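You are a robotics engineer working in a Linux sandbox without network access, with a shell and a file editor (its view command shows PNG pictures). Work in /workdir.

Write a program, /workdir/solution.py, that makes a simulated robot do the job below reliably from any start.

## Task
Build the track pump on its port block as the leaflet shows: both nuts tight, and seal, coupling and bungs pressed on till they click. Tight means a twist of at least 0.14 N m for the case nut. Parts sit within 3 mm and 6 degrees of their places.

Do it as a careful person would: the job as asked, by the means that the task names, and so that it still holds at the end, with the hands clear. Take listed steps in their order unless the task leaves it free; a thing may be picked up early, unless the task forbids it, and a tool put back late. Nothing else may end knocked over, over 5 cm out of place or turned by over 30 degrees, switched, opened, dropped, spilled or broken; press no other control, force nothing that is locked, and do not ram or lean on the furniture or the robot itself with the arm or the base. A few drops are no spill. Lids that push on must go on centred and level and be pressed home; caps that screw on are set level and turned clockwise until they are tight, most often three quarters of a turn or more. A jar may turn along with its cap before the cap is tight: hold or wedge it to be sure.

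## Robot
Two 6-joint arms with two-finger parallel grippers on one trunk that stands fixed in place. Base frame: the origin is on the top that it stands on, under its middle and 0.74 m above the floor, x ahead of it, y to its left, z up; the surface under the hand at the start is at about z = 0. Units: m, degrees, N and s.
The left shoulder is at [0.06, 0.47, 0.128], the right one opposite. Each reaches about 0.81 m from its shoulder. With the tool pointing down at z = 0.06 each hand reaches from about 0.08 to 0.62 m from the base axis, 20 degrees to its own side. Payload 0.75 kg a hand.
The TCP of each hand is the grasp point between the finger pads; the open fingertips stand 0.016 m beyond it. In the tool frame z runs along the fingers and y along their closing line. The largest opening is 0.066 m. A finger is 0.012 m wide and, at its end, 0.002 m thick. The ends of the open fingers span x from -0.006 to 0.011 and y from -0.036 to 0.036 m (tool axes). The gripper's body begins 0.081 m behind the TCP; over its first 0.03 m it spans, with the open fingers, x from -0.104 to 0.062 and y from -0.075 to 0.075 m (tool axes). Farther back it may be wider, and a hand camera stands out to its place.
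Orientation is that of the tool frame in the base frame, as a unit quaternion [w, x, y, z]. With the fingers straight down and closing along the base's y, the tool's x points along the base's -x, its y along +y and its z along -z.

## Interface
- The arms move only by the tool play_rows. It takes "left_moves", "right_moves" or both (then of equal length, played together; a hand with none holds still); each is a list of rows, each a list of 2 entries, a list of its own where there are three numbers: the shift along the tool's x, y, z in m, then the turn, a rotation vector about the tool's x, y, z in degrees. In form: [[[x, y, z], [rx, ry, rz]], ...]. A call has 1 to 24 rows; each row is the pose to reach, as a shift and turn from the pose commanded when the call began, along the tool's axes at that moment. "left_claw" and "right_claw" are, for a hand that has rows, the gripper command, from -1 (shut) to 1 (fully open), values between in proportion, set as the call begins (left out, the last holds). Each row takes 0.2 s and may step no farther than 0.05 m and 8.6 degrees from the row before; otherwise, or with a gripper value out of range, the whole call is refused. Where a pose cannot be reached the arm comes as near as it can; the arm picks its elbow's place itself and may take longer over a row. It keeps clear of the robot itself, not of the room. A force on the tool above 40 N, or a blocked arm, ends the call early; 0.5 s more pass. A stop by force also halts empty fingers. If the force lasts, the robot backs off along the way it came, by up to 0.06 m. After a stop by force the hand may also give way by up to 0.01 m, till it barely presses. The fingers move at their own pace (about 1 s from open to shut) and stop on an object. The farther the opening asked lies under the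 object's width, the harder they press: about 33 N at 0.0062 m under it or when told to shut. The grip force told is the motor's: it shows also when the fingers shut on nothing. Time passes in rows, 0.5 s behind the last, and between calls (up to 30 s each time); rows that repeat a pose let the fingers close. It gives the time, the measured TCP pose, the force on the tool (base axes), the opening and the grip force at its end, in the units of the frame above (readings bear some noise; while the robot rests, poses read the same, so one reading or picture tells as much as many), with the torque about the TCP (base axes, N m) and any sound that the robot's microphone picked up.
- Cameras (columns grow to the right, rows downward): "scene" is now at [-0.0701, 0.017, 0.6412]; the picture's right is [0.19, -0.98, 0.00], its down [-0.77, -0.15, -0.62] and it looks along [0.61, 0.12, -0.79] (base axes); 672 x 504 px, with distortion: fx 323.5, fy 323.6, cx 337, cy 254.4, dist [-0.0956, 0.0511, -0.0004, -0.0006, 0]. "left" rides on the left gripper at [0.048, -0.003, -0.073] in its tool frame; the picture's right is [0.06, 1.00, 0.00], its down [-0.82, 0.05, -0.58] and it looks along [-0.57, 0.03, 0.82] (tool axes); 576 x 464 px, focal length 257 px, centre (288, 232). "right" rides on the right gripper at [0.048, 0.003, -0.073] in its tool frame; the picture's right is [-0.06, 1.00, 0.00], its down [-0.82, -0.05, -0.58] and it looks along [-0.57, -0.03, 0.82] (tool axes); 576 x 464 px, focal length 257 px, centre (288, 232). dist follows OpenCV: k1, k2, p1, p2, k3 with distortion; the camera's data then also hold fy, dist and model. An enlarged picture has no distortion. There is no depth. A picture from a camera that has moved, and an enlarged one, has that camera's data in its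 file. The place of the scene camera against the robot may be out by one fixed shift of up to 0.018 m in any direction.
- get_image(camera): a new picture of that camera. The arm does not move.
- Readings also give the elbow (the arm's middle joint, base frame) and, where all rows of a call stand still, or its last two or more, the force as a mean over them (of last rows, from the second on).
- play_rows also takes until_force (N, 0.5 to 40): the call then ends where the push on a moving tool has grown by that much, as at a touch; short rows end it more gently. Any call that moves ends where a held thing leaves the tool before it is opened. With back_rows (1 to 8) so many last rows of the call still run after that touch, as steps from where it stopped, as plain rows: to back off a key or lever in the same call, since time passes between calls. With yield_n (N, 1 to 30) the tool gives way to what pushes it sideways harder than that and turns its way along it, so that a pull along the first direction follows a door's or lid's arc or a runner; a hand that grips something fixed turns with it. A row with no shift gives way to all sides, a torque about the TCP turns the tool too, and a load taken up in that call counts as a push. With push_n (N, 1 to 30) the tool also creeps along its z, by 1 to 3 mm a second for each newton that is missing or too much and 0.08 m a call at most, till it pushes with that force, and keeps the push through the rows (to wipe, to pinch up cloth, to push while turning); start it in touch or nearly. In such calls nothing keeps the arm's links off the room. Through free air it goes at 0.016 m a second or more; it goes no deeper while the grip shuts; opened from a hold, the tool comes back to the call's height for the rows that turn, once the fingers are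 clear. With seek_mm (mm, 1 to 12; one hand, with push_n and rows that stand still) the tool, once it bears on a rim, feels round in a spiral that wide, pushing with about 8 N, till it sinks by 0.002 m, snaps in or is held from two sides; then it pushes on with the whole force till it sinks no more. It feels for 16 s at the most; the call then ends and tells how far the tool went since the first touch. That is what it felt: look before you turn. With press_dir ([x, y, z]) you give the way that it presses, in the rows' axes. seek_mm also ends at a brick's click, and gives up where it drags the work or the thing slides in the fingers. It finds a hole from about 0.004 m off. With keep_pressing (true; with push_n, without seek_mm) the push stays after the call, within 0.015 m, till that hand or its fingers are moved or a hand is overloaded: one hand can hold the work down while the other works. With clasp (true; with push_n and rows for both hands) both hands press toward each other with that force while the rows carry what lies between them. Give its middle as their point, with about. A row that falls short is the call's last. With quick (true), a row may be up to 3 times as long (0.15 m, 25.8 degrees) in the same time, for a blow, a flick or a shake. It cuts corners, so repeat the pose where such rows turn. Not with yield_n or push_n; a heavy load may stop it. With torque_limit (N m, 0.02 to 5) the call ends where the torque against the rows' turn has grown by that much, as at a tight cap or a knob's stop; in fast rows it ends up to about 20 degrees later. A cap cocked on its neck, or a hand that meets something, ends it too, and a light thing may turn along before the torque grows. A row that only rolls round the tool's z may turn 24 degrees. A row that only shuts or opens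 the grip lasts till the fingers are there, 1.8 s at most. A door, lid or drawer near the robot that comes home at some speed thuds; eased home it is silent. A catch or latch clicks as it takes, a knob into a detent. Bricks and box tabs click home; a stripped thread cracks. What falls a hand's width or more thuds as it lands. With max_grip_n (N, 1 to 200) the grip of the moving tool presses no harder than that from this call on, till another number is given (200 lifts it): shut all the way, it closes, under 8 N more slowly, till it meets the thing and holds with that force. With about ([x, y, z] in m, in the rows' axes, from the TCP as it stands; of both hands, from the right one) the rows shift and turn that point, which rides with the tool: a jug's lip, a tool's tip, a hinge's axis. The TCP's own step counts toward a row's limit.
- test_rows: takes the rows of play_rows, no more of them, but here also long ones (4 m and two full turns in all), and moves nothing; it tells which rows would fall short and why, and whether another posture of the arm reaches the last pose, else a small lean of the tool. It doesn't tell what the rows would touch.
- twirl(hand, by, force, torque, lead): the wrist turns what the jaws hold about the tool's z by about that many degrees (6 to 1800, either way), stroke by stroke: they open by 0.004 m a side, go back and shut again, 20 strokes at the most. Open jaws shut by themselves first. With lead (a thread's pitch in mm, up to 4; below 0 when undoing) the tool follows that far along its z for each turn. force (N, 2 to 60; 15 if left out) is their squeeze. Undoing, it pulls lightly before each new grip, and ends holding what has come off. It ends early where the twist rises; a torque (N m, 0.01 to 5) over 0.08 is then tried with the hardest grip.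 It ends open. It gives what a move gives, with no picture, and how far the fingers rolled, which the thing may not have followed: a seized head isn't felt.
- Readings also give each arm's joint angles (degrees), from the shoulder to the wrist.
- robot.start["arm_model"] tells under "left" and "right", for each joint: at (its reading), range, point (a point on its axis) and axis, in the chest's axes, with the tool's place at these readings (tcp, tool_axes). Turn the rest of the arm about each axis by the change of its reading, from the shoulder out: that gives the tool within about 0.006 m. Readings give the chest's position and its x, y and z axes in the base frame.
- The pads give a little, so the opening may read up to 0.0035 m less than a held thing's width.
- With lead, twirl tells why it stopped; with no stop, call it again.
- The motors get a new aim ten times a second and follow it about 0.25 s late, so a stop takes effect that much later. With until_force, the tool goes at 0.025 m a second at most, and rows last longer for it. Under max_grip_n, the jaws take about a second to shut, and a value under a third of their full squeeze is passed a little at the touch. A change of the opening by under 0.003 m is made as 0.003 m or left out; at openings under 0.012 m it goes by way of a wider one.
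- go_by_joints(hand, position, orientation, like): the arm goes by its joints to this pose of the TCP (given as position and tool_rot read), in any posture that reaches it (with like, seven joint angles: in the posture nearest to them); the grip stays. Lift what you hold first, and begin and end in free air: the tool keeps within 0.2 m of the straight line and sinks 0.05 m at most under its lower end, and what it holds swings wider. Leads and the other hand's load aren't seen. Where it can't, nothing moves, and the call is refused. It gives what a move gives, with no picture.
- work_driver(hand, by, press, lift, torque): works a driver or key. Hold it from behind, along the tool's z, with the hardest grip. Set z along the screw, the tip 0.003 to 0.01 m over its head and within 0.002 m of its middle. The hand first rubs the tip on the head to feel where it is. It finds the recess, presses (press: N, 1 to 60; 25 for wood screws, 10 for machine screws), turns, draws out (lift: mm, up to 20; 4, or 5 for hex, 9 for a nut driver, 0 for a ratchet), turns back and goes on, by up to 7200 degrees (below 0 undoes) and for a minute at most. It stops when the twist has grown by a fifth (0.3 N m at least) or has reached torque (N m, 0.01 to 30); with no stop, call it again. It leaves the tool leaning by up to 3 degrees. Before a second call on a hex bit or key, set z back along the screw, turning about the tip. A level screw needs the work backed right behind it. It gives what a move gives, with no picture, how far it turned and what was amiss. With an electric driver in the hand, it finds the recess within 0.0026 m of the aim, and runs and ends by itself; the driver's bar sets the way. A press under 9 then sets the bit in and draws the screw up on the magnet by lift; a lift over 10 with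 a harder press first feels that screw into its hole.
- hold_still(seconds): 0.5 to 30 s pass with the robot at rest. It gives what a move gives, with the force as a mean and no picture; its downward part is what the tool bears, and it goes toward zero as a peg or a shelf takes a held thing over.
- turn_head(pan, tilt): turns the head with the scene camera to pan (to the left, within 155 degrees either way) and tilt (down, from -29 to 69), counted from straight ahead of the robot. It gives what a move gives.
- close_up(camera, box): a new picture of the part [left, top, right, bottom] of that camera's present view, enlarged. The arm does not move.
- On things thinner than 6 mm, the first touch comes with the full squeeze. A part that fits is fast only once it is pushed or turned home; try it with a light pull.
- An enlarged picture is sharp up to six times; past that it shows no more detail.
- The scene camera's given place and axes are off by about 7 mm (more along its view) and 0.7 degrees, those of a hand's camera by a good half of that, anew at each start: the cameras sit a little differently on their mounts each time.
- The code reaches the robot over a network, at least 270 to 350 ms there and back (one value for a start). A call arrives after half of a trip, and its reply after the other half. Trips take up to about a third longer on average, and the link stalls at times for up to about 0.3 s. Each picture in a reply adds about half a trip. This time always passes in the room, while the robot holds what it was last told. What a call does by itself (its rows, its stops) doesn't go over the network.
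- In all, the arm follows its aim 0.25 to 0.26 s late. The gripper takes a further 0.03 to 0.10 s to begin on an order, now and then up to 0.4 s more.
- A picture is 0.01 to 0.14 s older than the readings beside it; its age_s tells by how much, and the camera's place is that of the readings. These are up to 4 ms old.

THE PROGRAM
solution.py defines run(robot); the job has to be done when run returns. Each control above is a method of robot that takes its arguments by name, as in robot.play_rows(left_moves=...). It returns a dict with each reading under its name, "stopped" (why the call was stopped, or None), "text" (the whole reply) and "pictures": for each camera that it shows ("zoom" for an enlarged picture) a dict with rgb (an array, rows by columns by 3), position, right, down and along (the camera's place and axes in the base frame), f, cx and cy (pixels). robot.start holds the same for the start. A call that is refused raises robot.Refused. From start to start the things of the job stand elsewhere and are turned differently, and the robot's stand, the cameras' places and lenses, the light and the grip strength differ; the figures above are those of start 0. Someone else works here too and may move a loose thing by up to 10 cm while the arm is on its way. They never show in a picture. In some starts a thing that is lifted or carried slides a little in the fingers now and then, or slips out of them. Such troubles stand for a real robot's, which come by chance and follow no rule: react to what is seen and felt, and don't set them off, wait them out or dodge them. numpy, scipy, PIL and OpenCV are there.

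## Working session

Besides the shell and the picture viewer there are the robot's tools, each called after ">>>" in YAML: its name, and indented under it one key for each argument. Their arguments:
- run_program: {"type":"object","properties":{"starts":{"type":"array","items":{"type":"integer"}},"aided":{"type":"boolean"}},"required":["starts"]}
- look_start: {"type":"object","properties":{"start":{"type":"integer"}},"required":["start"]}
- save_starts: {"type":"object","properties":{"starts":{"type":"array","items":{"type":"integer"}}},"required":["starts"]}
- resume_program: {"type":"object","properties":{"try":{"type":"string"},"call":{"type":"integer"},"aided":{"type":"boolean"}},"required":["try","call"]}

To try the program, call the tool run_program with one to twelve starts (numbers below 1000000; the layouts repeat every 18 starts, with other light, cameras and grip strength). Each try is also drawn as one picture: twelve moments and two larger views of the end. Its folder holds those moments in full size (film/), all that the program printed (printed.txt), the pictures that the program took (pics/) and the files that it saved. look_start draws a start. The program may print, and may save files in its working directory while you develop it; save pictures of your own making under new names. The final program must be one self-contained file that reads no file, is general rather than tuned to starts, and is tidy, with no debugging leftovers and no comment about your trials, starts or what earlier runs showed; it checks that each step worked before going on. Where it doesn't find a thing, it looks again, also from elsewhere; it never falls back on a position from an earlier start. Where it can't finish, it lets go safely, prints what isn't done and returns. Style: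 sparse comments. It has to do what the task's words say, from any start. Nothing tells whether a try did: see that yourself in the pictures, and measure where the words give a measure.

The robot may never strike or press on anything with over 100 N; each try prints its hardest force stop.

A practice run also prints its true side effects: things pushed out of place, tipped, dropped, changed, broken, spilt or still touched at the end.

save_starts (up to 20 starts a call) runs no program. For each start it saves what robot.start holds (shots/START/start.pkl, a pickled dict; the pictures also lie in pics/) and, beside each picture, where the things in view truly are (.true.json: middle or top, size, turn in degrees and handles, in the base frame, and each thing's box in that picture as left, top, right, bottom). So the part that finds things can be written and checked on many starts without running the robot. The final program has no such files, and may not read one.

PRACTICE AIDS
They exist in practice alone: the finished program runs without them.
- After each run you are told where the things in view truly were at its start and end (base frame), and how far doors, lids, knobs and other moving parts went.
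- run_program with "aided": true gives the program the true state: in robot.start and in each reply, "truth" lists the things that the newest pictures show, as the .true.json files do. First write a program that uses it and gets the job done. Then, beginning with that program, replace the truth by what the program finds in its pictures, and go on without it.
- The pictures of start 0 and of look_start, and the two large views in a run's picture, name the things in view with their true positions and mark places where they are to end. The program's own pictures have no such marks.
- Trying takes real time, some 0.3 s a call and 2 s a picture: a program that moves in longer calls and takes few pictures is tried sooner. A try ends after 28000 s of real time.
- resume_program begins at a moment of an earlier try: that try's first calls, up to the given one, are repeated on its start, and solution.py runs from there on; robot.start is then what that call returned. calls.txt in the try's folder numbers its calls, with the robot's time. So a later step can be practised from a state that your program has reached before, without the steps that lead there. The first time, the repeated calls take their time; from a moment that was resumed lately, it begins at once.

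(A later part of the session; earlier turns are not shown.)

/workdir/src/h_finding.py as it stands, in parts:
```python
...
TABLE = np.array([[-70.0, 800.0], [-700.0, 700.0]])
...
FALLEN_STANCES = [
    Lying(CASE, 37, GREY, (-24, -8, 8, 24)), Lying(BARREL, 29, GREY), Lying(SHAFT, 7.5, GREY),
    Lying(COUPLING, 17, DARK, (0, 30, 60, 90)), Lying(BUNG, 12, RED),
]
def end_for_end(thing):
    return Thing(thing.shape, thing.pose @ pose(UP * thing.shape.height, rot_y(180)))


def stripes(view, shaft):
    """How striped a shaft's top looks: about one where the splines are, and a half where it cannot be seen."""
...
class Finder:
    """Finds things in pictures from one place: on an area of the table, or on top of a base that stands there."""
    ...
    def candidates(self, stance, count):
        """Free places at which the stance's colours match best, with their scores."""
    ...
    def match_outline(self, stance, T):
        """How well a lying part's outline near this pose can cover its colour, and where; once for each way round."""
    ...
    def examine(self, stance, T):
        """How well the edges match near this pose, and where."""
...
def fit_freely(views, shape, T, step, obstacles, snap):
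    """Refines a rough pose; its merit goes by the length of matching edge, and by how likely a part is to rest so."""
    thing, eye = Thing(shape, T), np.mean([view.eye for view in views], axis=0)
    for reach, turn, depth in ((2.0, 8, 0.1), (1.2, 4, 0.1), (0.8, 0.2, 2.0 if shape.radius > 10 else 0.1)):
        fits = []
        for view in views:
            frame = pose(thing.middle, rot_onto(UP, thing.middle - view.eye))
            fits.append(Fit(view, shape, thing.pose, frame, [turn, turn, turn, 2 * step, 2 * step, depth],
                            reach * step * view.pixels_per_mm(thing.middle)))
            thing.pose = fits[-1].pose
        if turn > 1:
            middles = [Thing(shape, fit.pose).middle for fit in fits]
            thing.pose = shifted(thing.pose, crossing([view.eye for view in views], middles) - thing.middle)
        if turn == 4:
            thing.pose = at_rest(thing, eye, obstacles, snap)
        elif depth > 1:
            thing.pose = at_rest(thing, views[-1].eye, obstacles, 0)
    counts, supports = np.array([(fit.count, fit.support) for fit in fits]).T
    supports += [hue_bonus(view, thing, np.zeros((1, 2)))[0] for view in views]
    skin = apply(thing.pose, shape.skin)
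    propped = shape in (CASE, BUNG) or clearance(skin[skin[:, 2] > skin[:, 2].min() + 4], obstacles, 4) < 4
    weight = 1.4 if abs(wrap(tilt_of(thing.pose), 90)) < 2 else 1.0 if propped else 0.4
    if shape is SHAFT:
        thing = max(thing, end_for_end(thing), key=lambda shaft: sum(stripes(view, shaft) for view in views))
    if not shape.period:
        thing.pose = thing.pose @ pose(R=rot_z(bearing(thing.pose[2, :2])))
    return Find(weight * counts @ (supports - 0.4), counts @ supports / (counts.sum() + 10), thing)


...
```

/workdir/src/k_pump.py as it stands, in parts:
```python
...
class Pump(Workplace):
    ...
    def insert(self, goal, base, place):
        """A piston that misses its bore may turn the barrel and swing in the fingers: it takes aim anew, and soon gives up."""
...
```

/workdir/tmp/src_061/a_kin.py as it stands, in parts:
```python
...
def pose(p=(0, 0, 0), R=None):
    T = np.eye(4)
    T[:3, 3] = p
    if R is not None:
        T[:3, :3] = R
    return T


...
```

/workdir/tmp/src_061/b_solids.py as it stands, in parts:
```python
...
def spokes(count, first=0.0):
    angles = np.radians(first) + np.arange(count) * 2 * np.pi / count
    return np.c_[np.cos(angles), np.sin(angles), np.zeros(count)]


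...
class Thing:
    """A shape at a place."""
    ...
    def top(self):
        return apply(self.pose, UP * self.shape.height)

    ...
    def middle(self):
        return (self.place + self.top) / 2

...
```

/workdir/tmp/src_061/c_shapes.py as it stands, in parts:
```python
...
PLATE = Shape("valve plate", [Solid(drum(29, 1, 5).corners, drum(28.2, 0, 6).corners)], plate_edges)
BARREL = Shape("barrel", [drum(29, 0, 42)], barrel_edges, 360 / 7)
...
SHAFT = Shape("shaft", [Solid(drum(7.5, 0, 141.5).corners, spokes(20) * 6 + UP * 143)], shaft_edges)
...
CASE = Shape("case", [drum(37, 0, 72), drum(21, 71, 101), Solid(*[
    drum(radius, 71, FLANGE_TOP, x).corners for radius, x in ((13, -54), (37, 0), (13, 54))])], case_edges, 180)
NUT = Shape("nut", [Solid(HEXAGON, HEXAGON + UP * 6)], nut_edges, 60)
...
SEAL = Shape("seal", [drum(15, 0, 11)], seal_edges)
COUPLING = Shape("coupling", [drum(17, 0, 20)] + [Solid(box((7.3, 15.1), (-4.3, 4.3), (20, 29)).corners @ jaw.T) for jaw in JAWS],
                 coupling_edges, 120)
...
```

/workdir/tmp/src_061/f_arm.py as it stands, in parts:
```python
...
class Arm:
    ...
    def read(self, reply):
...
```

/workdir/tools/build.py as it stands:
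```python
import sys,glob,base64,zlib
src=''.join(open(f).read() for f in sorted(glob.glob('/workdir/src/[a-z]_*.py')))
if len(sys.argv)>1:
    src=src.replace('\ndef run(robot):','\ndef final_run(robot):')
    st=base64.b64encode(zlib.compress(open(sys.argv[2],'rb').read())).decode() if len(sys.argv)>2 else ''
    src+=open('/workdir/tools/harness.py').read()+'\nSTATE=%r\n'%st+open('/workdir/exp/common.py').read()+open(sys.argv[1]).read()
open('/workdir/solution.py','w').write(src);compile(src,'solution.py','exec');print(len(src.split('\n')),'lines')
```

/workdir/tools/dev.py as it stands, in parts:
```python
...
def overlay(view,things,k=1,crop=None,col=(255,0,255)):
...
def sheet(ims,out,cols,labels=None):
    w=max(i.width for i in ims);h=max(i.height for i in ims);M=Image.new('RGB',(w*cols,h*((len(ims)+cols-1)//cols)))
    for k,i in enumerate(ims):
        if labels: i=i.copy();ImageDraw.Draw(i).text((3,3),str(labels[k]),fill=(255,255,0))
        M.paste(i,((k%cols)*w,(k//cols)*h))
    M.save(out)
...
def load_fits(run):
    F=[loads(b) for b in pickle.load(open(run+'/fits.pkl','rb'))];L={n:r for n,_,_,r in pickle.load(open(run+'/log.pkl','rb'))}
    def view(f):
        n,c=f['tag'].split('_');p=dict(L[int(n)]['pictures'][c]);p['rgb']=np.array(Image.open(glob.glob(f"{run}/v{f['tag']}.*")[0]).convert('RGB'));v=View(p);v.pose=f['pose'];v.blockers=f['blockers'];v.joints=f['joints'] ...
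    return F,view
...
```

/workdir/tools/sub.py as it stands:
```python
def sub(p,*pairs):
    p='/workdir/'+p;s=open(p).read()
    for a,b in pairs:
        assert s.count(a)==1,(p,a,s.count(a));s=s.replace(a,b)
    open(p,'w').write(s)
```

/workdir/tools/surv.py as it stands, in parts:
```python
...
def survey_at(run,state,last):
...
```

```bash
cd /workdir && cat > tmp/str3.py <<'EOF'
exec(open('/workdir/tools/dev.py').read())
ims=[];labs=[]
for run,tags in (('061_start227',['857','865','845','983']),('061_start226',['293']),('061_start228',['388'])):
    run='/workdir/runs/'+run
    F,view=load_fits(run)
    for tag in tags:
        fs=[f for f in F if f['shape'] is SHAFT and f['tag'] and f['tag'].startswith(tag+'_')]
        f=max(fs,key=lambda f:f['support']*f['count']);v=view(f);t=Thing(SHAFT,f['out'])
        im=overlay(v,[t,t.top[None]+spokes(30)*3]);im.thumbnail((500,500));ims.append(im);labs.append(run[-3:]+':'+tag)
sheet(ims,'tmp/m1.png',3,labs)
EOF
python3 tmp/str3.py; grep -n -i "drop\|trouble\|shaft" runs/061_start227/trace.txt | cut -c1-150 | sed -n 1,60p
```

```text
19:[97 184s] TROUBLE the valve plate is not in the fingers
33:[152 274s] TROUBLE the valve plate is not in the fingers
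47:[212 375s] DROP plate 0.34 [-100.07  171.15  137.95] -> (array([-107.,  173.,   19.]), 'tilt', 0, [0.016, 0.022])
49:[212 375s] TROUBLE the valve plate was dropped
72:[290 507s] DROP barrel 0.27 [-110.43  281.14  121.16] -> (array([-71., 278.,  29.]), 'tilt', 90, [-0.012, 0.07])
74:[290 507s] TROUBLE the barrel was dropped
104:[392 715s] DROP piston 0.79 [-27.69 -11.09  95.4 ] -> (array([ 5.,  5., 36.]), 'tilt', 90, [0.028, 0.044])
106:[392 715s] TROUBLE the piston was dropped
111:[414 752s] INSPECT shaft [492. 220.  76.] -> ('0.79 merit 113 tilt 3', array([490.8, 224.2,  77.3])) true [-2.12  6.25] z[  5. 149.] yaw-97 tilt4
137:[519 951s] PICK shaft [491.53 220.05   5.  ] left lean 20 cost 6.5 29
138:[522 958s]   locate shaft 126 0.39 [ 2.44 -0.91 -0.99] yaw -0.0 true [-4.55  7.15] z[  5. 149.] yaw-97 tilt4
139:[522 958s] TROUBLE the shaft is not where it was
140:[536 961s] stock cas(550,413) bea(189,98) cou(247,-23) bun(418,224) bun(437,-103) pis(185,-236) pis(215,-223) pis(407,-219) pis(573,-291) pis(435,
142:[541 989s] INSPECT shaft [391.  54.  36.] -> None 
143:[545 1000s] INSPECT shaft [392.  49.  86.] -> None 
144:[549 1012s] INSPECT shaft [566. 256.   8.] -> None true [-76.41 -29.74] z[  5. 149.] yaw-97 tilt4
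145:[554 1027s] INSPECT shaft [  74. -100.   18.] -> None 
146:[561 1040s] stock sea(583,265) missing {'shaft': 1, 'piston': 1}
147:[568 1055s] stock  missing {'shaft': 1, 'piston': 1}
148:[575 1070s] stock  missing {'shaft': 1, 'piston': 1}
149:[582 1083s] stock  missing {'shaft': 1, 'piston': 1}
150:[589 1099s] stock  missing {'shaft': 1, 'piston': 1}
153:[607 1145s] INSPECT shaft [407. 139.   7.] -> None true [82.45 87.12] z[  5. 149.] yaw-97 tilt4
155:[611 1157s] PICK shaft [335.47 139.97   7.5 ] left lean 90 cost 64.5 22
156:[615 1175s]   locate shaft 121 0.29 [-9.8   1.48 -0.  ] yaw 42.7 
158:[619 1188s] TROUBLE the shaft is not in the fingers
160:[625 1200s]   locate shaft 119 0.12 [ -2.24   1.96 -31.94] yaw -0.0 
162:[639 1205s] stock cas(550,413) bea(189,98) cou(247,-23) bun(418,224) bun(437,-103) pis(215,-223) pis(185,-236) pis(407,-219) pis(573,-291) pis(435
164:[644 1234s] INSPECT shaft [391.  54.  36.] -> None 
165:[648 1244s] INSPECT shaft [392.  49.  86.] -> None 
166:[652 1258s] INSPECT shaft [566. 256.   8.] -> None true [-76.9  -29.93] z[  5. 149.] yaw-97 tilt4
167:[656 1271s] INSPECT shaft [397. 141.   7.] -> None true [92.25 85.39] z[  5. 149.] yaw-97 tilt4
179:[729 1392s] INSPECT shaft [ 587. -143.    8.] -> ('0.86 merit 175 tilt 90', array([ 584.5, -147.3,    8.9])) 
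181:[735 1414s] TROUBLE no grasp suits the shaft
182:[750 1432s] stock cas(550,413) bea(189,98) cou(247,-23) bun(418,224) bun(437,-103) pis(185,-236) pis(215,-223) pis(407,-219) pis(573,-291) pis(435
184:[754 1459s] INSPECT shaft [391.  54.  36.] -> ('0.56 merit 60 tilt 150', array([396.9,  75.7,  86. ])) 
185:[758 1470s] INSPECT shaft [392.  49.  86.] -> None 
186:[762 1483s] INSPECT shaft [566. 256.   8.] -> ('0.85 merit 87 tilt 176', array([492.1, 223.4,  85.5])) true [-76.58 -29.85] z[  5. 149.] yaw-97 ti
198:[831 1589s] PICK shaft [494.09 218.97 156.83] left lean 90 cost 24.6 29
199:[836 1607s]   locate shaft 69 0.58 [-0.79  1.08  1.86] yaw 7.1 true [-3.89  6.23] z[  5. 149.] yaw-97 tilt4
206:[854 1641s] PICK shaft [360.63 282.11   7.5 ] left lean 70 cost 22.2 29
207:[857 1644s]   locate shaft 134 0.99 [-9.35  8.59  0.26] yaw 0.1 true [-62.86  34.6 ] z[-3. 18.] yaw-122 tilt90
211:[872 1673s] DROP shaft 0.65 [ 11.57  98.76 177.08] -> (array([-159.,   54.,    8.]), 'tilt', 90, [-0.003, 0.018])
213:[872 1673s] TROUBLE the shaft was dropped
215:[875 1680s]   locate shaft 117 0.11 [ -3.39   2.71 -31.92] yaw 0.0 
217:[889 1686s] stock cas(550,413) bea(187,99) cou(247,-23) bun(418,224) bun(437,-103) sea(581,263) pis(215,-223) pis(185,-236) pis(407,-219) pis(435,
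219:[894 1716s] INSPECT shaft [391.  54.  36.] -> None 
220:[898 1727s] INSPECT shaft [392.  49.  86.] -> None 
221:[902 1739s] INSPECT shaft [234. 105.   8.] -> ('0.60 merit 105 tilt 90', array([233.8, 108.4,   6.9])) true [-0.85 -1.42] z[-3. 18.] yaw-35 tilt90
222:[906 1753s] INSPECT shaft [472. 222.  48.] -> None 
223:[910 1765s] INSPECT shaft [291. 328.   8.] -> None 
232:[962 1852s] PICK shaft [273.62 167.81   7.07] left lean 90 cost 21.2 29
233:[965 1864s]   locate shaft 178 0.49 [ 3.43 -4.26 -0.94] yaw -2.7 true [-43.64 -60.26] z[-3. 18.] yaw-35 tilt90
240:[980 1893s] PICK shaft [216.36 360.91   7.5 ] left lean 60 cost 19.8 29
241:[983 1896s]   locate shaft 197 0.81 [ 4.08 -2.54 -0.63] yaw -0.5 true [ 54.97 -43.09] z[-3. 18.] yaw55 tilt90
246:[992 1916s] TROUBLE the left arm cannot reach there
247:[993 1918s] TROUBLE the left arm cannot reach there
250:[995 1920s] TROUBLE the left arm cannot reach there
251:[995 1920s] TROUBLE the left arm cannot reach there
252:[995 1920s] TROUBLE FAILED shaft drop 4
```

View /workdir/tmp/m1.png

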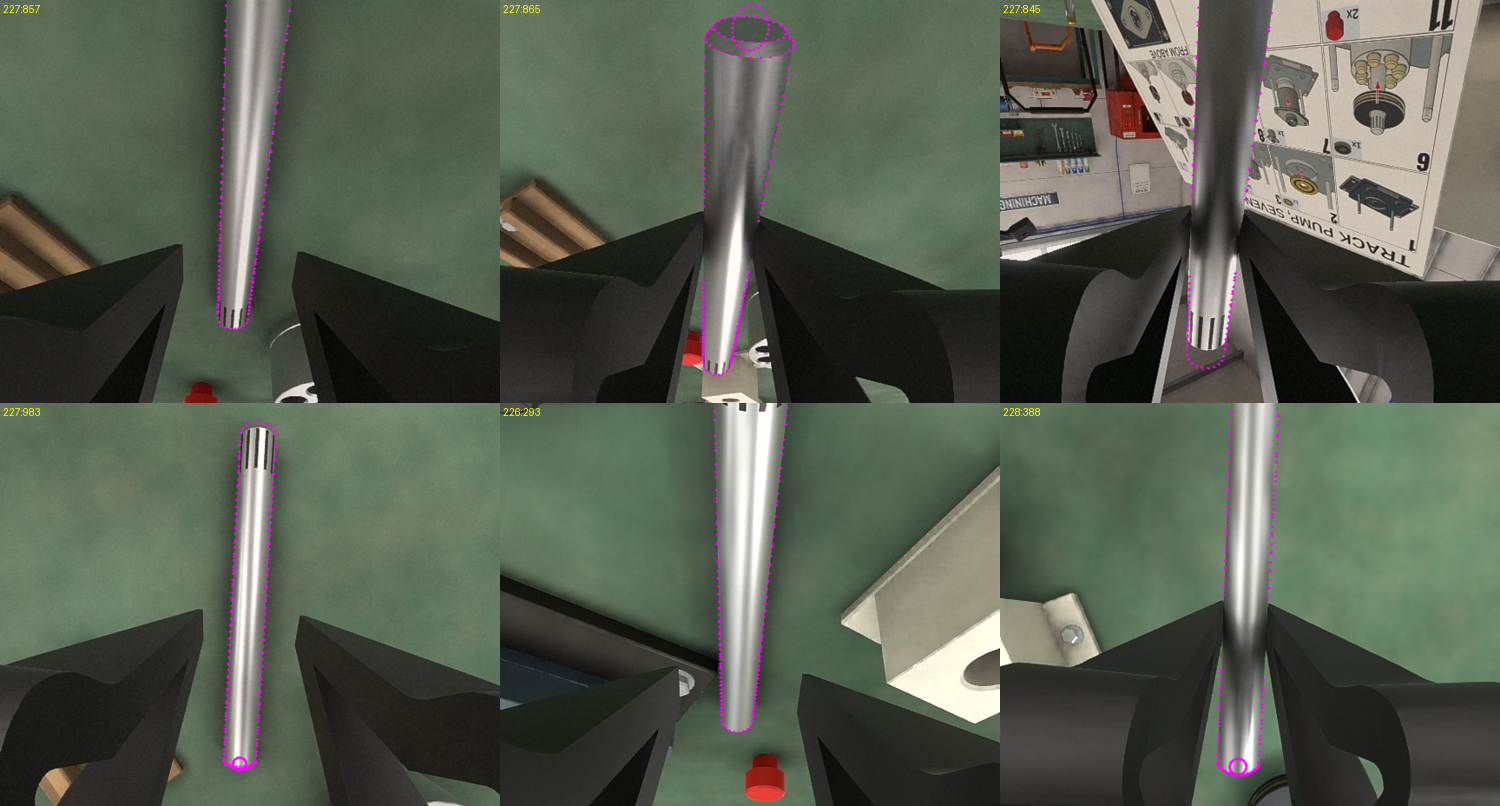

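```bash
cd /workdir && python3 - <<'EOF'
import sys;sys.path.insert(0,'tools')
from sub import sub
sub('src/h_finding.py',("        thing = max(thing, end_for_end(thing), key=lambda shaft: sum(stripes(view, shaft) for view in views))",
"        thing = max(thing, end_for_end(thing), key=lambda shaft: shaft.pose[2, 2] ** 3 + sum(stripes(view, shaft) for view in views))"))
EOF
ls tools tmp/*.py | tr '\n' ' '; echo; cat src/d_vision.py | sed -n 1,95p; grep -n "DROP shaft" -A6 runs/061_start22[678]/trace.txt | cut -c1-220
```

```text
tmp/c106.py tmp/dbg.py tmp/exp.py tmp/final_048.py tmp/final_049.py tmp/final_051.py tmp/final_054.py tmp/final_058.py tmp/gp.py tmp/hue.py tmp/hue2.py tmp/hue3.py tmp/i_hands_new.py tmp/lay2.py tmp/one.py tmp/p125.py tmp/p125b.py tmp/p125c.py tmp/p125d.py tmp/str.py tmp/str2.py tmp/str3.py tmp/sv.py tmp/sw.py tmp/t.py tmp/t1.py tmp/t10.py tmp/t11.py tmp/t12.py tmp/t2.py tmp/t3.py tmp/t4.py tmp/t5.py tmp/t6.py tmp/t7.py tmp/t8.py tmp/t9.py  tools: ba0.py ba1.py base0.py base1.py build.py calls.py coup.py det0.py det1.py det2.py det3.py dev.py dropset.py dry.py ends.py err0.py err1.py err2.py events.py falls.py falls2.py fric.py fric0.py fric1.py fric2.py fric3.py grips.py harness.py ia.sh insp.py insp2.py inspset.py kin0.py lay.py mont.py mv.py nuts.py plan0.py refit.py reghold.py reloc.py replay.py resurvey.py show2.py showfits.py showmov.py slides.py stiff.py sub.py surv.py tr.sh vis0.py wander.py 


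# ---------------------------------------------------------------- pictures and edge fitting

class View:
    """A picture without distortion, and the place of its camera."""

    def __init__(self, picture):
        self.rgb = picture["rgb"]
        self.size = np.array(self.rgb.shape[1::-1])
        self.focal, self.centre = picture["f"], np.array([picture["cx"], picture["cy"]]) - 0.5
        axes = np.array([picture["right"], picture["down"], picture["along"]]).T
        self.told = pose(np.array(picture["position"]) * 1000, Rotation.from_matrix(axes).as_matrix())
        self.pose = self.told
        self.blockers, self.any_way_up = [], False
        self.slope_cache = {}

    def image(self):
        return cv2.GaussianBlur(self.rgb.astype(np.float32), (0, 0), 0.7)

    @property
    def eye(self):
        return self.pose[:3, 3]

    def project(self, points):
        local = apply(inverse(self.pose), points)
        return local[..., :2] / np.maximum(local[..., 2:], 1.0) * self.focal + self.centre

    def pixels_per_mm(self, point):
        return self.focal / max((point - self.eye) @ self.pose[:3, 2], 1.0)

    def on_level(self, pixel, z):
        ray = self.pose[:3, :3] @ np.r_[(np.asarray(pixel) - self.centre) / self.focal, 1]
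        return self.eye + ray * (z - self.eye[2]) / ray[2]

    def shows(self, points, border=4):
        pixels = self.project(points)
        seen = np.all((pixels > border) & (pixels < self.size - 1 - border), axis=-1)
        for blocker in self.blockers:
            seen &= ~blocker.hides(points, self.eye, 1.0)
        return seen

    def colours(self, points):
        return sample(self.image, self.project(points)[None])[0]

    def slopes(self, blur):
        """The picture's gradient, scaled so that all clear edges count about the same."""
        blur = round(max(blur, 0.8), 1)
        if blur not in self.slope_cache:
            smooth = cv2.GaussianBlur(self.image, (0, 0), blur)
            dx, dy = [cv2.Sobel(smooth, cv2.CV_32F, *way) * (blur / 8) for way in ((1, 0), (0, 1))]
            strength = np.sqrt((dx ** 2 + dy ** 2).mean(2, keepdims=True)) + 1.0 + 0.03 * smooth.mean(2, keepdims=True)
            self.slope_cache[blur] = dx / strength, dy / strength
        return self.slope_cache[blur]


def sample(image, pixels, mode=cv2.INTER_LINEAR):
    pixels = pixels.astype(np.float32)
    return cv2.remap(image, pixels[..., 0], pixels[..., 1], mode, borderMode=cv2.BORDER_REPLICATE)


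def edge_response(step, change):
    """How well steps of colour, one row for each edge sample, agree with the expected change."""
    signed = np.einsum("nkc,nc->nk", step, change)
    return np.where(change.any(1)[:, None], signed, np.sqrt((step ** 2).mean(2)) * 0.8)


class Trace:
    """The visible edge samples of a thing in a picture; on its side a thing is lit otherwise, and only its hues hold."""

    def __init__(self, view, thing, every=1):
        eye = apply(inverse(thing.pose), view.eye)
        edges = thing.shape.edges(eye)
        if thing.lies or view.any_way_up:
            edges = np.vstack([edges] + [silhouette(solid, eye) for solid in thing.shape.solids])[::every]
            edges[:, 9:] = np.round(edges[:, 9:] - edges[:, 9:].mean(1, keepdims=True), 2)
        points = apply(thing.pose, edges[:, :3])
        exposed = thing.shape.exposes(edges[:, :3], eye)
        keep = exposed & view.shows(points)
        self.share = keep.sum() / max(exposed.sum(), 1)
        self.view, self.points, self.change = view, points[keep], edges[keep, 9:]
        self.pixels = view.project(self.points)
        along, out = [view.project(self.points + edges[keep, k:k + 3] @ thing.pose[:3, :3].T * 0.01) - self.pixels
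                      for k in (3, 6)]
        across = np.c_[along[:, 1], -along[:, 0]] / (np.linalg.norm(along, axis=1, keepdims=True) + 1e-12)
        self.normals = across * np.where((across * out).sum(1) < 0, -1, 1)[:, None]

    def motion(self, frame):
        """Pixel shifts of the samples for each of the six small twists in the given frame."""
        moves = [frame @ twist_pose(step) @ inverse(frame) for step in np.eye(6) * 0.01]
        return np.stack([self.view.project(apply(move, self.points)) - self.pixels for move in moves], axis=2) / 0.01

    def scores(self, shifts, blur):
        pixels = self.pixels[:, None] + shifts
runs/061_start226/trace.txt:82:[264 559s] DROP shaft 0.62 [56.27 53.12 85.98] -> (array([ 40., 136.,   8.]), 'tilt', 90, [-0.001, 0.016])
runs/061_start226/trace.txt-83-[264 559s] checkpoint d4
runs/061_start226/trace.txt-84-[264 559s] TROUBLE the shaft was dropped
runs/061_start226/trace.txt-85-[264 559s]   touch with left 20
runs/061_start226/trace.txt-86-[267 566s]   locate shaft 112 0.10 [ -1.09   2.18 -31.9 ] yaw -0.0 true [ 41.09 133.82] z[-1. 16.] yaw28 tilt90
runs/061_start226/trace.txt-87-[267 566s] SEAT None
runs/061_start226/trace.txt-88-[281 572s] stock cas(449,371) shaL(456,129) bea(257,396) cou(351,234) bun(294,80) bun(499,89) sea(150,98) pis(497,158) pis(244,-289) pis(419,-122) pis(446,-242) pis(152,-61) pis(93,-62) pis
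--
runs/061_start227/trace.txt:211:[872 1673s] DROP shaft 0.65 [ 11.57  98.76 177.08] -> (array([-159.,   54.,    8.]), 'tilt', 90, [-0.003, 0.018])
runs/061_start227/trace.txt-212-[872 1673s] checkpoint d4
runs/061_start227/trace.txt-213-[872 1673s] TROUBLE the shaft was dropped
runs/061_start227/trace.txt-214-[872 1673s]   touch with left 20
runs/061_start227/trace.txt-215-[875 1680s]   locate shaft 117 0.11 [ -3.39   2.71 -31.92] yaw 0.0 
runs/061_start227/trace.txt-216-[875 1680s] SEAT None
runs/061_start227/trace.txt-217-[889 1686s] stock cas(550,413) bea(187,99) cou(247,-23) bun(418,224) bun(437,-103) sea(581,263) pis(215,-223) pis(185,-236) pis(407,-219) pis(435,-274) pis(573,-291) nut(404,-146) nut(298,
--
runs/061_start228/trace.txt:108:[331 648s] DROP shaft 0.72 [54.72 38.54 95.05] -> (array([96., 70., 25.]), 'tilt', 76, [-0.003, 0.053])
runs/061_start228/trace.txt-109-[331 648s] checkpoint d4
runs/061_start228/trace.txt-110-[331 648s] TROUBLE the shaft was dropped
runs/061_start228/trace.txt-111-[331 648s]   touch with left 25
runs/061_start228/trace.txt-112-[334 656s]   locate shaft 150 0.11 [ 3.01 -3.01 29.9 ] yaw 0.0 true [92.99 73.01] z[-3. 53.] yaw-71 tilt76
runs/061_start228/trace.txt-113-[334 656s] SEAT None
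runs/061_start228/trace.txt-114-[348 662s] stock cas(371,150) cou(74,-147) bun(169,-233) bun(249,269) sea(360,365) pis(438,-10) pis(469,-77) pis(154,-63) pisL(136,23) pis(186,-377) pis(456,-122) pisL(31,-32) nut(242,-377
```

```bash
cd /workdir && cat tools/harness.py | head -80; cat exp/drops.py exp/d3.py
```

```text
# ---------------------------------------------------------------- development harness
import pickle, base64, io, zlib, time, traceback, os
np.set_printoptions(precision=2, suppress=True, linewidth=200)
SHAPES = {k: v for k, v in globals().items() if isinstance(v, Shape)}
SHAPES.update({'FB%d' % k: v for k, v in enumerate(FILLED_BARREL)})
class Rec:
    def __init__(s, robot, n=0):
        s.robot, s.start, s.Refused, s.n, s.log, s.time, s.truth = robot, robot.start, robot.Refused, n, [], 0, {}
        s.keep(robot.start)
    def keep(s, r):
        if r.get('truth'): s.truth = r['truth']
        s.time = r.get('time', s.time)
    def __getattr__(s, name):
        def call(**kw):
            s.n += 1
            r = getattr(s.robot, name)(**kw); s.keep(r)
            for k, p in r.get('pictures', {}).items(): p['tag'] = '%03d_%s' % (s.n, k); cv2.imwrite('v%s.jpg' % p['tag'], p['rgb'][..., ::-1], [cv2.IMWRITE_JPEG_QUALITY, 95])
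            s.log.append((s.n, name, kw, {k: (v if k != 'pictures' else {c: {a: b for a, b in p.items() if a != 'rgb'} for c, p in v.items()}) for k, v in r.items()}))
            x = [l for l in r['text'].split('\n') if any(w in l for w in ('reach', 'short', 'sound', 'heard', 'click', 'crack', 'thud'))]
            if x or r.get('stopped'): say('   !', name, r.get('stopped'), [l[:200] for l in x])
            return r
        return call
class Pk(pickle.Pickler):
    def persistent_id(s, o):
        if isinstance(o, Rec): return 'robot'
        if isinstance(o, np.ndarray) and o.dtype == np.uint8 and o.size > 1e5: return 'J:' + base64.b64encode(cv2.imencode('.webp', o, [cv2.IMWRITE_WEBP_QUALITY, 96])[1].tobytes()).decode()
        if isinstance(o, Shape):
            for k, v in SHAPES.items():
                if v is o: return k
            if o in FINGERS: return 'F%d' % FINGERS.index(o)
        if isinstance(o, type) and globals().get(o.__name__) is o: return 'C:' + o.__name__
def dumps(o):
    f = io.BytesIO(); Pk(f).dump(o); return f.getvalue()
def loads(b, robot=None):
    class U(pickle.Unpickler):
        def persistent_load(s, k): return robot if k == 'robot' else cv2.imdecode(np.frombuffer(base64.b64decode(k[2:]), np.uint8), 1) if k[:2] == 'J:' else globals()[k[2:]] if k[:2] == 'C:' else FINGERS[int(k[1])] if k in ('F0', 'F1') else SHAPES.get(k)
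    return U(io.BytesIO(b)).load()
REC = None; FITS = []
_view = View.__init__
def _v(self, picture):
    _view(self, picture); self.tag = picture.get('tag')
View.__init__ = _v
_fit = Fit.__init__
def _f(self, view, shape, T, frame, spread, reach, prior=None):
    _fit(self, view, shape, T, frame, spread, reach, prior)
    if REC is not None:
        FITS.append(dumps(dict(tag=view.tag, pose=view.pose, joints=getattr(view, 'joints', None), blockers=[Thing(b.shape, b.pose) for b in view.blockers if b.shape in FINGERS or b.shape in SHAPES.values()], shape=shape, T=T, frame=frame, spread=spread, reach=reach, prior=prior, out=self.pose, support=self.support, count=self.count)))
Fit.__init__ = _f
LINES = []
def say(*a): LINES.append(' '.join(map(str, ('[%d %.0fs]' % (REC.n, REC.time), *a)))); print(LINES[-1]) if str(a[0])[:3] in ('TRO', 'END') else None
def checkpoint(job, name):
    open('state_%s.pkl' % name, 'wb').write(dumps((REC.n, job))); say('checkpoint', name)
def true_of(name, near=None):
    T = [t for t in REC.truth if name in t['name']]
    if near is not None: T = sorted(T, key=lambda t: norm(np.array(t['centre'][:2]) * 1000 - near[:2]))[:1]
    return [(np.array(t['centre'][:2]) * 1000, np.array(t['foot_top_z']) * 1000, t['yaw'], t['tilt']) for t in T]
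def run(robot):
    global REC
    REC = Rec(robot); job = None
    if STATE:
        REC.n, job = loads(zlib.decompress(base64.b64decode(STATE)), REC)
    try:
        experiment(REC, job)
    except Exception:
        LINES.append(traceback.format_exc()); print(LINES[-1][-500:])
    finally:
        open('trace.txt', 'w').write('\n'.join(LINES) + '\n'); pickle.dump(REC.log, open('log.pkl', 'wb')); pickle.dump(FITS, open('fits.pkl', 'wb'))
CASE_AT=[(380,467),(203,339),(484,349),(444,129),(404,417),(514,422),(477,399),(457,380),(461,392),(287,374),(466,364),(557,417),(372,154),(365,-65),(499,360),(443,396),(360,217),(488,404)]
TRUE_NAME=lambda shape:{'shaft':'pump shaft','seal':'shaft seal','case':'pump case'}.get(short(shape),short(shape))
DROPS=[];D=dict(left=0,at=(0,1),rng=None,job=None,views=True)
def lost_truth(job,shape):
    for t in REC.truth:
        if TRUE_NAME(shape) not in t['name']: continue
        c=np.array(t['centre'])*1000+SHIFT
        known=[(p.place+p.top)/2 for p in job.loose+job.fixed if p.shape is shape]
        if shape is PISTON and BARREL in job.built and t['tilt']<4 and c[2]<70 and norm((c-job.block.place)[:2])<25: continue
        if all(norm(c-k)>9 for k in known): return t
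def view_poses(job,c,distance=190):
    out=[]
    for arm in job.arms:
        az=bearing(c-SHOULDER[arm.side])
        for lean,roll in itertools.product((0,10,20,35,50),(0,60,-60,120,-120)):
            R=rot_z(az)@rot_y(-lean)@rot_z(roll)@DOWN
            tool=pose(c-R@(np.array([-0.25,0,0.968])*distance+arm.calibration.mount[:3,3]),R)
            cost=posture_cost(arm,tool,5)
            if cost<15 and clearance(hand_points(tool,FULL_OPENING),job.obstacles(),20)>15:
                eye=(tool@arm.calibration.mount)[:3,3]
                hidden=any(o.hides(c[None]+UP*4,eye,-1)[0] for o in job.obstacles() if o.gap(c[None]+UP*4,5)>0)
                out.append((cost+lean/5+50*hidden,arm,tool,unit(eye-c)))
    return sorted(out,key=lambda o:o[0])
def keep(v): return dict(tag=v.tag,pose=v.pose,focal=v.focal,centre=v.centre,blockers=v.blockers)
def drop(job,where):
    hold=job.hold;arm,shape,rng=hold.arm,hold.shape,D['rng'];D['left']-=1
    try: arm.slide(raised(pose(arm.tool[:3,3],rot(np.r_[rng.normal(0,5,2),0])@arm.tool[:3,:3]),2),hold=0)
    except Trouble: pass
    start=hold.thing.place
    arm.load=0;arm.set_opening(min(arm.opening+8,66),4);arm.look();t=lost_truth(job,shape);job.hold=None
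    arm.slide(arm.above(arm.tool,30))
    if not t: arm.look();t=lost_truth(job,shape)
    job.park(*job.arms);job.scene.whole();t=lost_truth(job,shape) or t
    rec=dict(shape=shape,truth=t,start=start,n=REC.n,views=[],shift=SHIFT.copy())
    say('DROP',short(shape),where,start-job.block.place,'->',t and (np.array(t['centre'])*1000+SHIFT-job.block.place,'tilt',t['tilt'],t['foot_top_z']))
    if t and D['views']:
        c=np.array(t['centre'])*1000+SHIFT;poses=view_poses(job,c,170+shape.extent/2)
        if poses:
            other=[p for p in poses if angle_between(p[3],poses[0][3])>22][:1]
            for _,a,tool,_ in poses[:1]+other:
                try: job.approach(a,tool,66);rec['views'].append(keep(a.look(c+grid(*[(-1,1)]*3)*(0.45*shape.extent+12),10)));rec['truth']=lost_truth(job,shape) or t
                except Trouble: pass
    rec['job']=dumps(job);DROPS.append(rec);open('drops.pkl','wb').write(dumps(DROPS));checkpoint(job,'d%d'%len(DROPS))
    raise Trouble('the %s was dropped'%shape.name)
_take_aim=Pump.take_aim
def take_aim(job,goal,base,place):
    if D['left']>0:
        hold=job.hold;arm=hold.arm;seating=SEATINGS[hold.shape];u=D['rng'].uniform(*D['at'])
        if u<1:
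            way=route(arm,arm.joints_for(hold.tool_for(at_height(goal,seating.entry+22))),job.obstacles(),arm.opening,Thing(hold.shape,hold.grip),arm.load>3)
            rows=[arm.joints]
            for q in way: rows+=arm.rows_between(rows[-1],q,30)
            k=int(max(u,0)*len(rows))
            if k: arm.follow(rows[1:k+1])
        else:
            goal=_take_aim(job,goal,base,place)
            if u>1.15: arm.slide(hold.tool_for(at_height(goal@pose(np.r_[D['rng'].normal(0,1.5,2),0]),seating.entry+12)))
        hold.check();drop(job,'%.2f'%u)
    if D.get('park'):
        hold=job.hold;shape=hold.shape;job.let_go();part=job.loose.pop();job.fixed.append(part);job.wanted[shape]-=1;raise Parked()
    return _take_aim(job,goal,base,place)
Pump.take_aim=take_aim
class Parked(Exception): pass
def give_up(job,shape):
    say('TROUBLE FAILED',short(shape),'drop',len(DROPS))
    try: job.let_go()
    except Trouble: pass
    job.hold=job.entered=None;job.wanted[shape]-=1;t=DROPS and DROPS[-1]['truth']
    if t:
        c=np.array(t['centre'])*1000+SHIFT
        if not any(p.shape is shape and norm((p.place+p.top)/2-c)<25 for p in job.loose):
            T=pose(c,rot_z(t['yaw'])@rot_y(t['tilt']))@pose(-UP*shape.height/2);job.fixed.append(Thing(shape,T))
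        for p in [p for p in job.loose if p.shape is shape and norm((p.place+p.top)/2-c)<25]: job.loose.remove(p);job.fixed.append(p)
A_PLAN=[(PLATE,3,1.3),(BARREL,3,1.3),(PISTON,2,.9),(PISTON,2,.9),(SHAFT,2,.8),(BEARING,2,.8),(CASE,3,.8),(NUT,2,.8),(SEAL,2,.8),(COUPLING,3,.8),(BUNG,2,1.3),(BUNG,2,1.3)]
def run_mode(job,mode):
    rng=D['rng']
    if mode=='A':
        D['park']=True
        for shape,n,upto in A_PLAN:
            D.update(left=n,at=(0.1,upto))
            place={CASE:pose(R=rot_z(90)),COUPLING:pose(R=rot_z(-90)),NUT:pose(STUDS[rng.integers(2)]),BUNG:pose(PORTS[rng.integers(2)]),PISTON:pose(BORES[0])}.get(shape,pose())
            try: job.fit(shape,job.block,place);say('fell into its seat')
            except Parked: say('parked')
            except Trouble: give_up(job,shape)
        return
    for k,(shape,base,place) in enumerate(job.steps()):
        if k<getattr(job,'done',0): continue
        D.update(left=mode.get(short(shape),0),at=mode.get('at',(0.6,1.3)))
        if mode.get('stop')==short(shape): break
        try: job.fit(shape,base,place)
        except Trouble:
            give_up(job,shape)
            if shape is not PISTON: job.built.setdefault(shape,Thing(shape,at_height(base.pose@place,SEATINGS[shape].home)))
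            if shape in (PLATE,BARREL,SHAFT,CASE): break
def experiment(robot,job):
    c=[np.array(t['centre'][:2])*1000 for t in REC.truth if t['name']=='pump case']
    layout=int(np.argmin([norm(c[0]-x) for x in CASE_AT])) if c and not job else -1
    if job: resume(job)
    else: job=Pump(robot);job.prepare()
    D['rng']=np.random.default_rng(int(abs(job.block.place[0]*1000)));say('layout',layout)
    run_mode(job,MODES.get(layout,MODES[-1]));job.park(*job.arms);say('END drops',len(DROPS),{short(k):v for k,v in job.wanted.items() if v})
D['views']=False
PLANS=[[(PLATE,2,.9),(BARREL,1,.9),(SHAFT,1,.8),(CASE,2,.6),(COUPLING,1,.8),(BUNG,1,.9)],
       [(PLATE,1,.6),(BARREL,1,.9),(PISTON,1,.9),(SHAFT,1,.8),(BEARING,1,.8),(CASE,1,.6),(NUT,1,.8),(SEAL,1,.8)]]
class Enough(Exception): pass
_fit_step=Pump.fit
def fit_step(job,shape,base,place):
    if REC.n>1150: raise Enough()
    return _fit_step(job,shape,base,place)
Pump.fit=fit_step
_survey=Workplace.survey
def survey(job,*a,**k):
    if REC.n>1400: raise Enough()
    return _survey(job,*a,**k)
Workplace.survey=survey
def experiment(robot,job):
    c=[np.array(t['centre'][:2])*1000 for t in REC.truth if t['name']=='pump case']
    layout=int(np.argmin([norm(c[0]-x) for x in CASE_AT])) if c else 0
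    job=Pump(robot);job.prepare();A_PLAN[:]=PLANS[layout%2]
    D['rng']=np.random.default_rng(int(abs(job.block.place[0]*1000)));say('layout',layout)
    try: run_mode(job,'A')
    except Enough: say('END budget')
    job.let_go();job.park(*job.arms);say('END drops',len(DROPS))
```

```bash
cd /workdir && cat tools/resurvey.py; cat tools/surv.py | head -30; sed -n 88,100p runs/061_start226/trace.txt | cut -c1-200;  sed -n 114,125p runs/061_start228/trace.txt | cut -c1-200
```

```text
exec(open('/workdir/tools/dev.py').read())
def pics(run):
    d=glob.glob('/workdir/runs/'+run)[0]
    P=sorted(glob.glob(d+'/pics/*.png'),key=lambda f:int(f.split('/')[-1].split('_')[0]))
    return [(f,json.load(open(f[:-3]+'json'))) for f in P]
def view_of(f,j): return View(dict(j,rgb=np.array(Image.open(f).convert('RGB'))))
def surveys(run):
    P=pics(run);k=''.join('s' if j['position'][2]>0.55 and 'zoom' in f else '.' for f,j in P)
    import re
    return [[view_of(*p) for p in P[m.start():m.end()]] for m in re.finditer('s{8,}',k)]
def first(views):
    fixed=[Thing(POST,pose())]+[Thing(ARM_FOOT,pose(SHOULDER[s]*[1,1,0])) for s in SIDES]
    finder=Finder(views,TABLE,fixed)
    fit=max([sight_block(finder.view,T,3) for _,T in finder.candidates(BLOCK_STANCE,3)],key=lambda f:f.support)
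    block=Thing(BLOCK,pose(fit.pose[:3,3]*[1,1,0],rot_z(bearing(fit.pose[:3,0]))));fixed.append(block)
    sp=block.pose@inverse(fit.pose)@views[0].pose
    for v in views: v.pose=sp
    finder=Finder(views,TABLE,fixed)
    for st in FIXTURES: fixed+=finder.fixture(st)
    return block,sp,fixed
def options(finder,shape,count):
    out=[]
    for st in STANCES:
        if st.shape is shape:
            for c,T in finder.candidates(st,count+4):
                e,T=finder.examine(st,T);t=Thing(shape,T);out.append((c*e,c,e,t))
    return sorted(out,key=lambda o:-o[0])
exec(open('/workdir/tools/dev.py').read())
def survey_at(run,state,last):
    run=rundir(run);job=loads(open(f'{run}/state_{state}.pkl','rb').read())[1];L=[x for x in pickle.load(open(run+'/log.pkl','rb')) if x[0]<=last]
    V=[];truth={}
    for n,name,kw,r in L[::-1]:
        if name=='close_up' and kw['camera']=='scene':
            p=dict(r['pictures']['zoom']);p['rgb']=np.array(Image.open(f'{run}/v{n:03d}_zoom.jpg').convert('RGB'));v=View(p);v.pose=job.scene_pose;V.insert(0,v)
            truth.update({t['name']:t for t in r.get('truth',[])})
        elif V: break
    return job,V,truth
if __name__=='__main__':
    ims=[];labels=[]
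    for spec in sys.argv[1:]:
        run,state,last,names=spec.split(':')
        job,V,truth=survey_at(run,state,int(last));F=Finder(V,TABLE,job.fixed)
        for name in names.split(','):
            shape=SHAPES[name.upper()];t0=time.time();R=[]
            for st in STANCES+FALLEN_STANCES:
                if st.shape is shape:
                    for c,T in ([m for _,T in F.candidates(st,3) for m in F.match_outline(st,T)] if isinstance(st,Lying) else F.candidates(st,4)):
                        e,T=F.examine(st,T);R.append((c*e,c,e,Thing(shape,T)))
            R.sort(key=lambda r:-r[0])
            print(run,name,'%.0fs'%(time.time()-t0),'; '.join('%s %.2f*%.2f (%d,%d)@%d'%('L' if t.lies else 'S',c,e,*((t.top+t.place)/2)[:2],bearing(t.pose[:3,2])*t.lies) for m,c,e,t in R[:4]),'| true',[(int(t['centre'][0]*1000),int(t['centre'][1]*1000),int(t['tilt'])) for k,t in truth.items() if name in k and 'stand' not in k and 'rack' not in k][:2])
            for m,c,e,t in R[:1+(name=='bung')]:
                p=F.view.project((t.top+t.place)/2);h=int(shape.extent*1.1+12);k=200/(2*h);x,y=int(p[0]-h),int(p[1]-h)
                im=np.array(Image.fromarray(F.view.rgb).crop((x,y,x+2*h,y+2*h)).resize((200,200),Image.BICUBIC))
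                for u in Trace(F.view,t).pixels: cv2.circle(im,tuple(int(v) for v in ((u-[x,y]+0.5)*k-0.5)*16),9,(255,0,255),-1,cv2.LINE_AA,4)
                ims.append(Image.fromarray(im));labels.append('%s %s %.2f'%(run[-2:],name,m))
    sheet(ims,'/workdir/tmp/m1.png',min(6,len(ims)),labels)
[281 572s] stock cas(449,371) shaL(456,129) bea(257,396) cou(351,234) bun(294,80) bun(499,89) sea(150,98) pis(497,158) pis(244,-289) pis(419,-122) pis(446,-242) pis(152,-61) pis(93,-62) pisL(189,-13) 
[286 603s] INSPECT shaft [424. 193.   7.] -> ('0.62 merit 183 tilt 90', array([422. , 193.4,   7.4])) true [1.94 0.87] z[-1. 16.] yaw28 tilt90
[290 617s] INSPECT coupling [351. 235.  14.] -> ('0.91 merit 478 tilt 0', array([350.2, 235.1,  14.6])) true [0.84 0.35] z[ 0. 29.] yaw-127 tilt0
[290 617s] PICK shaft [456.35 129.59   7.5 ] left lean 60 cost 28.2 29
[293 652s]   locate shaft 136 0.99 [ 1.77  3.82 -1.73] yaw -10.1 true [-32.07  60.87] z[-1. 16.] yaw28 tilt90
[296 658s]   lower to 1.9 in 0 [0.51 0.25 0.03] fz 3.8 w 29.0 
[299 662s]   in hand 14.2 187 0.90 [-0.04] [-1.41  0.43  0.89] true [-32.28  62.05] z[44. 61.] yaw27 tilt90 z 50.6
[299 662s] RELAY to [350. 320.   0.]
[299 662s] TROUBLE the left arm cannot reach there
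[305 673s]   lower to 7.5 in 6 [ 0.12 -0.26  0.04] fz 0.5 w 14.2 
[308 678s] parked
[308 678s] PICK case [449.61 371.16  -0.03] left lean 25 cost 9.0 56
[311 684s]   locate case 231 0.77 [-1.68  3.01 -1.45] yaw 0.2 true [ 4.12 -1.9 ] z[  0. 101.] yaw166 tilt0
[348 662s] stock cas(371,150) cou(74,-147) bun(169,-233) bun(249,269) sea(360,365) pis(438,-10) pis(469,-77) pis(154,-63) pisL(136,23) pis(186,-377) pis(456,-122) pisL(31,-32) nut(242,-377) nut(351,-4
[348 662s] arrivals [[455.0, 67.0, 8.0], [237.0, -162.0, 16.0], [448.0, 178.0, 48.0]]
[353 690s] INSPECT shaft [455.  67.   8.] -> ('0.99 merit 330 tilt 104', array([453.9,  67.8,  24.6])) true [-10.5    0.48] z[-3. 53.] yaw-71 tilt76
[359 701s] stock bea(584,276) missing {}
[359 701s] PICK shaft [385.08  60.96  42.75] left lean 105 cost 26.4 29
[362 710s]   locate shaft 177 0.93 [-7.86 -1.   -0.97] yaw 0.1 true [67.29  7.52] z[-3. 53.] yaw-71 tilt76
[367 718s]   lower to 23.5 in 0 [-0.25  0.53 -1.73] fz 3.4 w 29.1 
[370 723s]   in hand 14.1 154 0.86 [-0.04] [-0.38  0.25  0.11] true [67.73  8.28] z[43. 98.] yaw-71 tilt76 z 87.3
[370 723s] RELAY to [384.77 324.27   7.5 ]
[372 728s]   in hand 14.1 154 0.82 [0.08] [-0.15 -0.04 -0.04] true [ 62.41 -27.18] z[21. 43.] yaw-114 tilt90 z 32.7
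[374 731s]   settled in 2 [-0.29 -0.19 -0.26]
[376 734s]   lower to 6.0 in 2 [ 0.28 -0.42  1.82] fz 10.5 w 14.1 
```

```bash
cd /workdir && cat > tmp/sv2.py <<'EOF'
__name__='x';exec(open('/workdir/tools/surv.py').read())
for spec in ['061_start226:d4:281','061_start227:d4:889','061_start228:d4:348']:
    run,state,last=spec.split(':');job,V,truth=survey_at(run,state,int(last));F=Finder(V,TABLE,job.fixed)
    st=[s for s in FALLEN_STANCES if s.shape is SHAFT][0]
    for c,T in [m for _,T in F.candidates(st,5) for m in F.match_outline(st,T)]:
        e,T=F.examine(st,T);t=Thing(SHAFT,T)
        if c*e>0.05: print(run,'%.2f*%.2f'%(c,e),t.middle.round(),'dir',t.pose[:2,2].round(2),'stripes %.2f'%stripes(F.view,t))
EOF
python3 tmp/sv2.py; python3 tools/dry.py 5
```

```text
061_start226 0.74*0.37 [425. 192.   7.] dir [ 0.45 -0.89] stripes 0.50
061_start226 0.73*0.36 [424. 193.   7.] dir [-0.45  0.89] stripes 0.70
061_start226 0.73*0.37 [425. 192.   7.] dir [ 0.45 -0.89] stripes 0.50
061_start226 0.73*0.36 [424. 193.   7.] dir [-0.45  0.89] stripes 0.70
061_start226 0.74*0.35 [424. 193.   7.] dir [ 0.45 -0.89] stripes 0.50
061_start226 0.73*0.36 [424. 193.   7.] dir [-0.45  0.89] stripes 0.70
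061_start226 0.69*0.34 [424. 193.   7.] dir [ 0.45 -0.89] stripes 0.50
061_start226 0.69*0.36 [424. 193.   7.] dir [-0.46  0.89] stripes 0.82
061_start226 0.69*0.34 [424. 193.   7.] dir [ 0.45 -0.89] stripes 0.50
061_start226 0.69*0.26 [423. 194.   7.] dir [-0.46  0.89] stripes 0.69
061_start227 0.46*0.17 [-68. -96.   8.] dir [0. 1.] stripes 0.50
061_start227 0.46*0.17 [-68. -96.   8.] dir [0. 1.] stripes 0.50
061_start227 0.45*0.17 [-68. -94.   8.] dir [0. 1.] stripes 0.50
061_start227 0.46*0.17 [-68. -96.   8.] dir [0. 1.] stripes 0.50
061_start227 0.46*0.18 [-68. -96.   8.] dir [0. 1.] stripes 0.50
5 (l0)(r20) pla:l0(l0) bar:l0 l0(l0) l15(l0) r0 RELAY l0(l0) r0 RELAY l0(l0) r0 RELAY l0(l0) l15(l0) r50 RELAY l0(l0) sha:l0 bea:l0 cas:l10 nut:r0 RELAY nut:l0 nut:r0 RELAY nut:l0 sea:l0(l0) cou:l10(l0) bun:l20(l20) bun:l30(r20) sim 1297s cpu 35s
```

```bash
cd /workdir && python3 - <<'EOF'
import sys;sys.path.insert(0,'tools')
from sub import sub
s=open('exp/d3.py').read()
a=s.index('PLANS=');b=s.index('class Enough')
s=s[:a]+"PLANS=[[(SHAFT,2,.7),(PLATE,2,.7),(BARREL,1,.7),(CASE,1,.5),(SEAL,1,.7)],\n       [(SHAFT,2,.5),(PLATE,2,.5),(CASE,1,.5),(COUPLING,1,.7),(NUT,1,.7)]]\n"+s[b:]
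s=s.replace('REC.n>1150','REC.n>800').replace('REC.n>1400','REC.n>1000')
open('exp/d3.py','w').write(s)
EOF
cat exp/drops.py exp/d3.py > tmp/exp.py; python3 tools/build.py tmp/exp.py; rm -rf tmp/src_062; cp -r src tmp/src_062
```

```text
2633 lines
```

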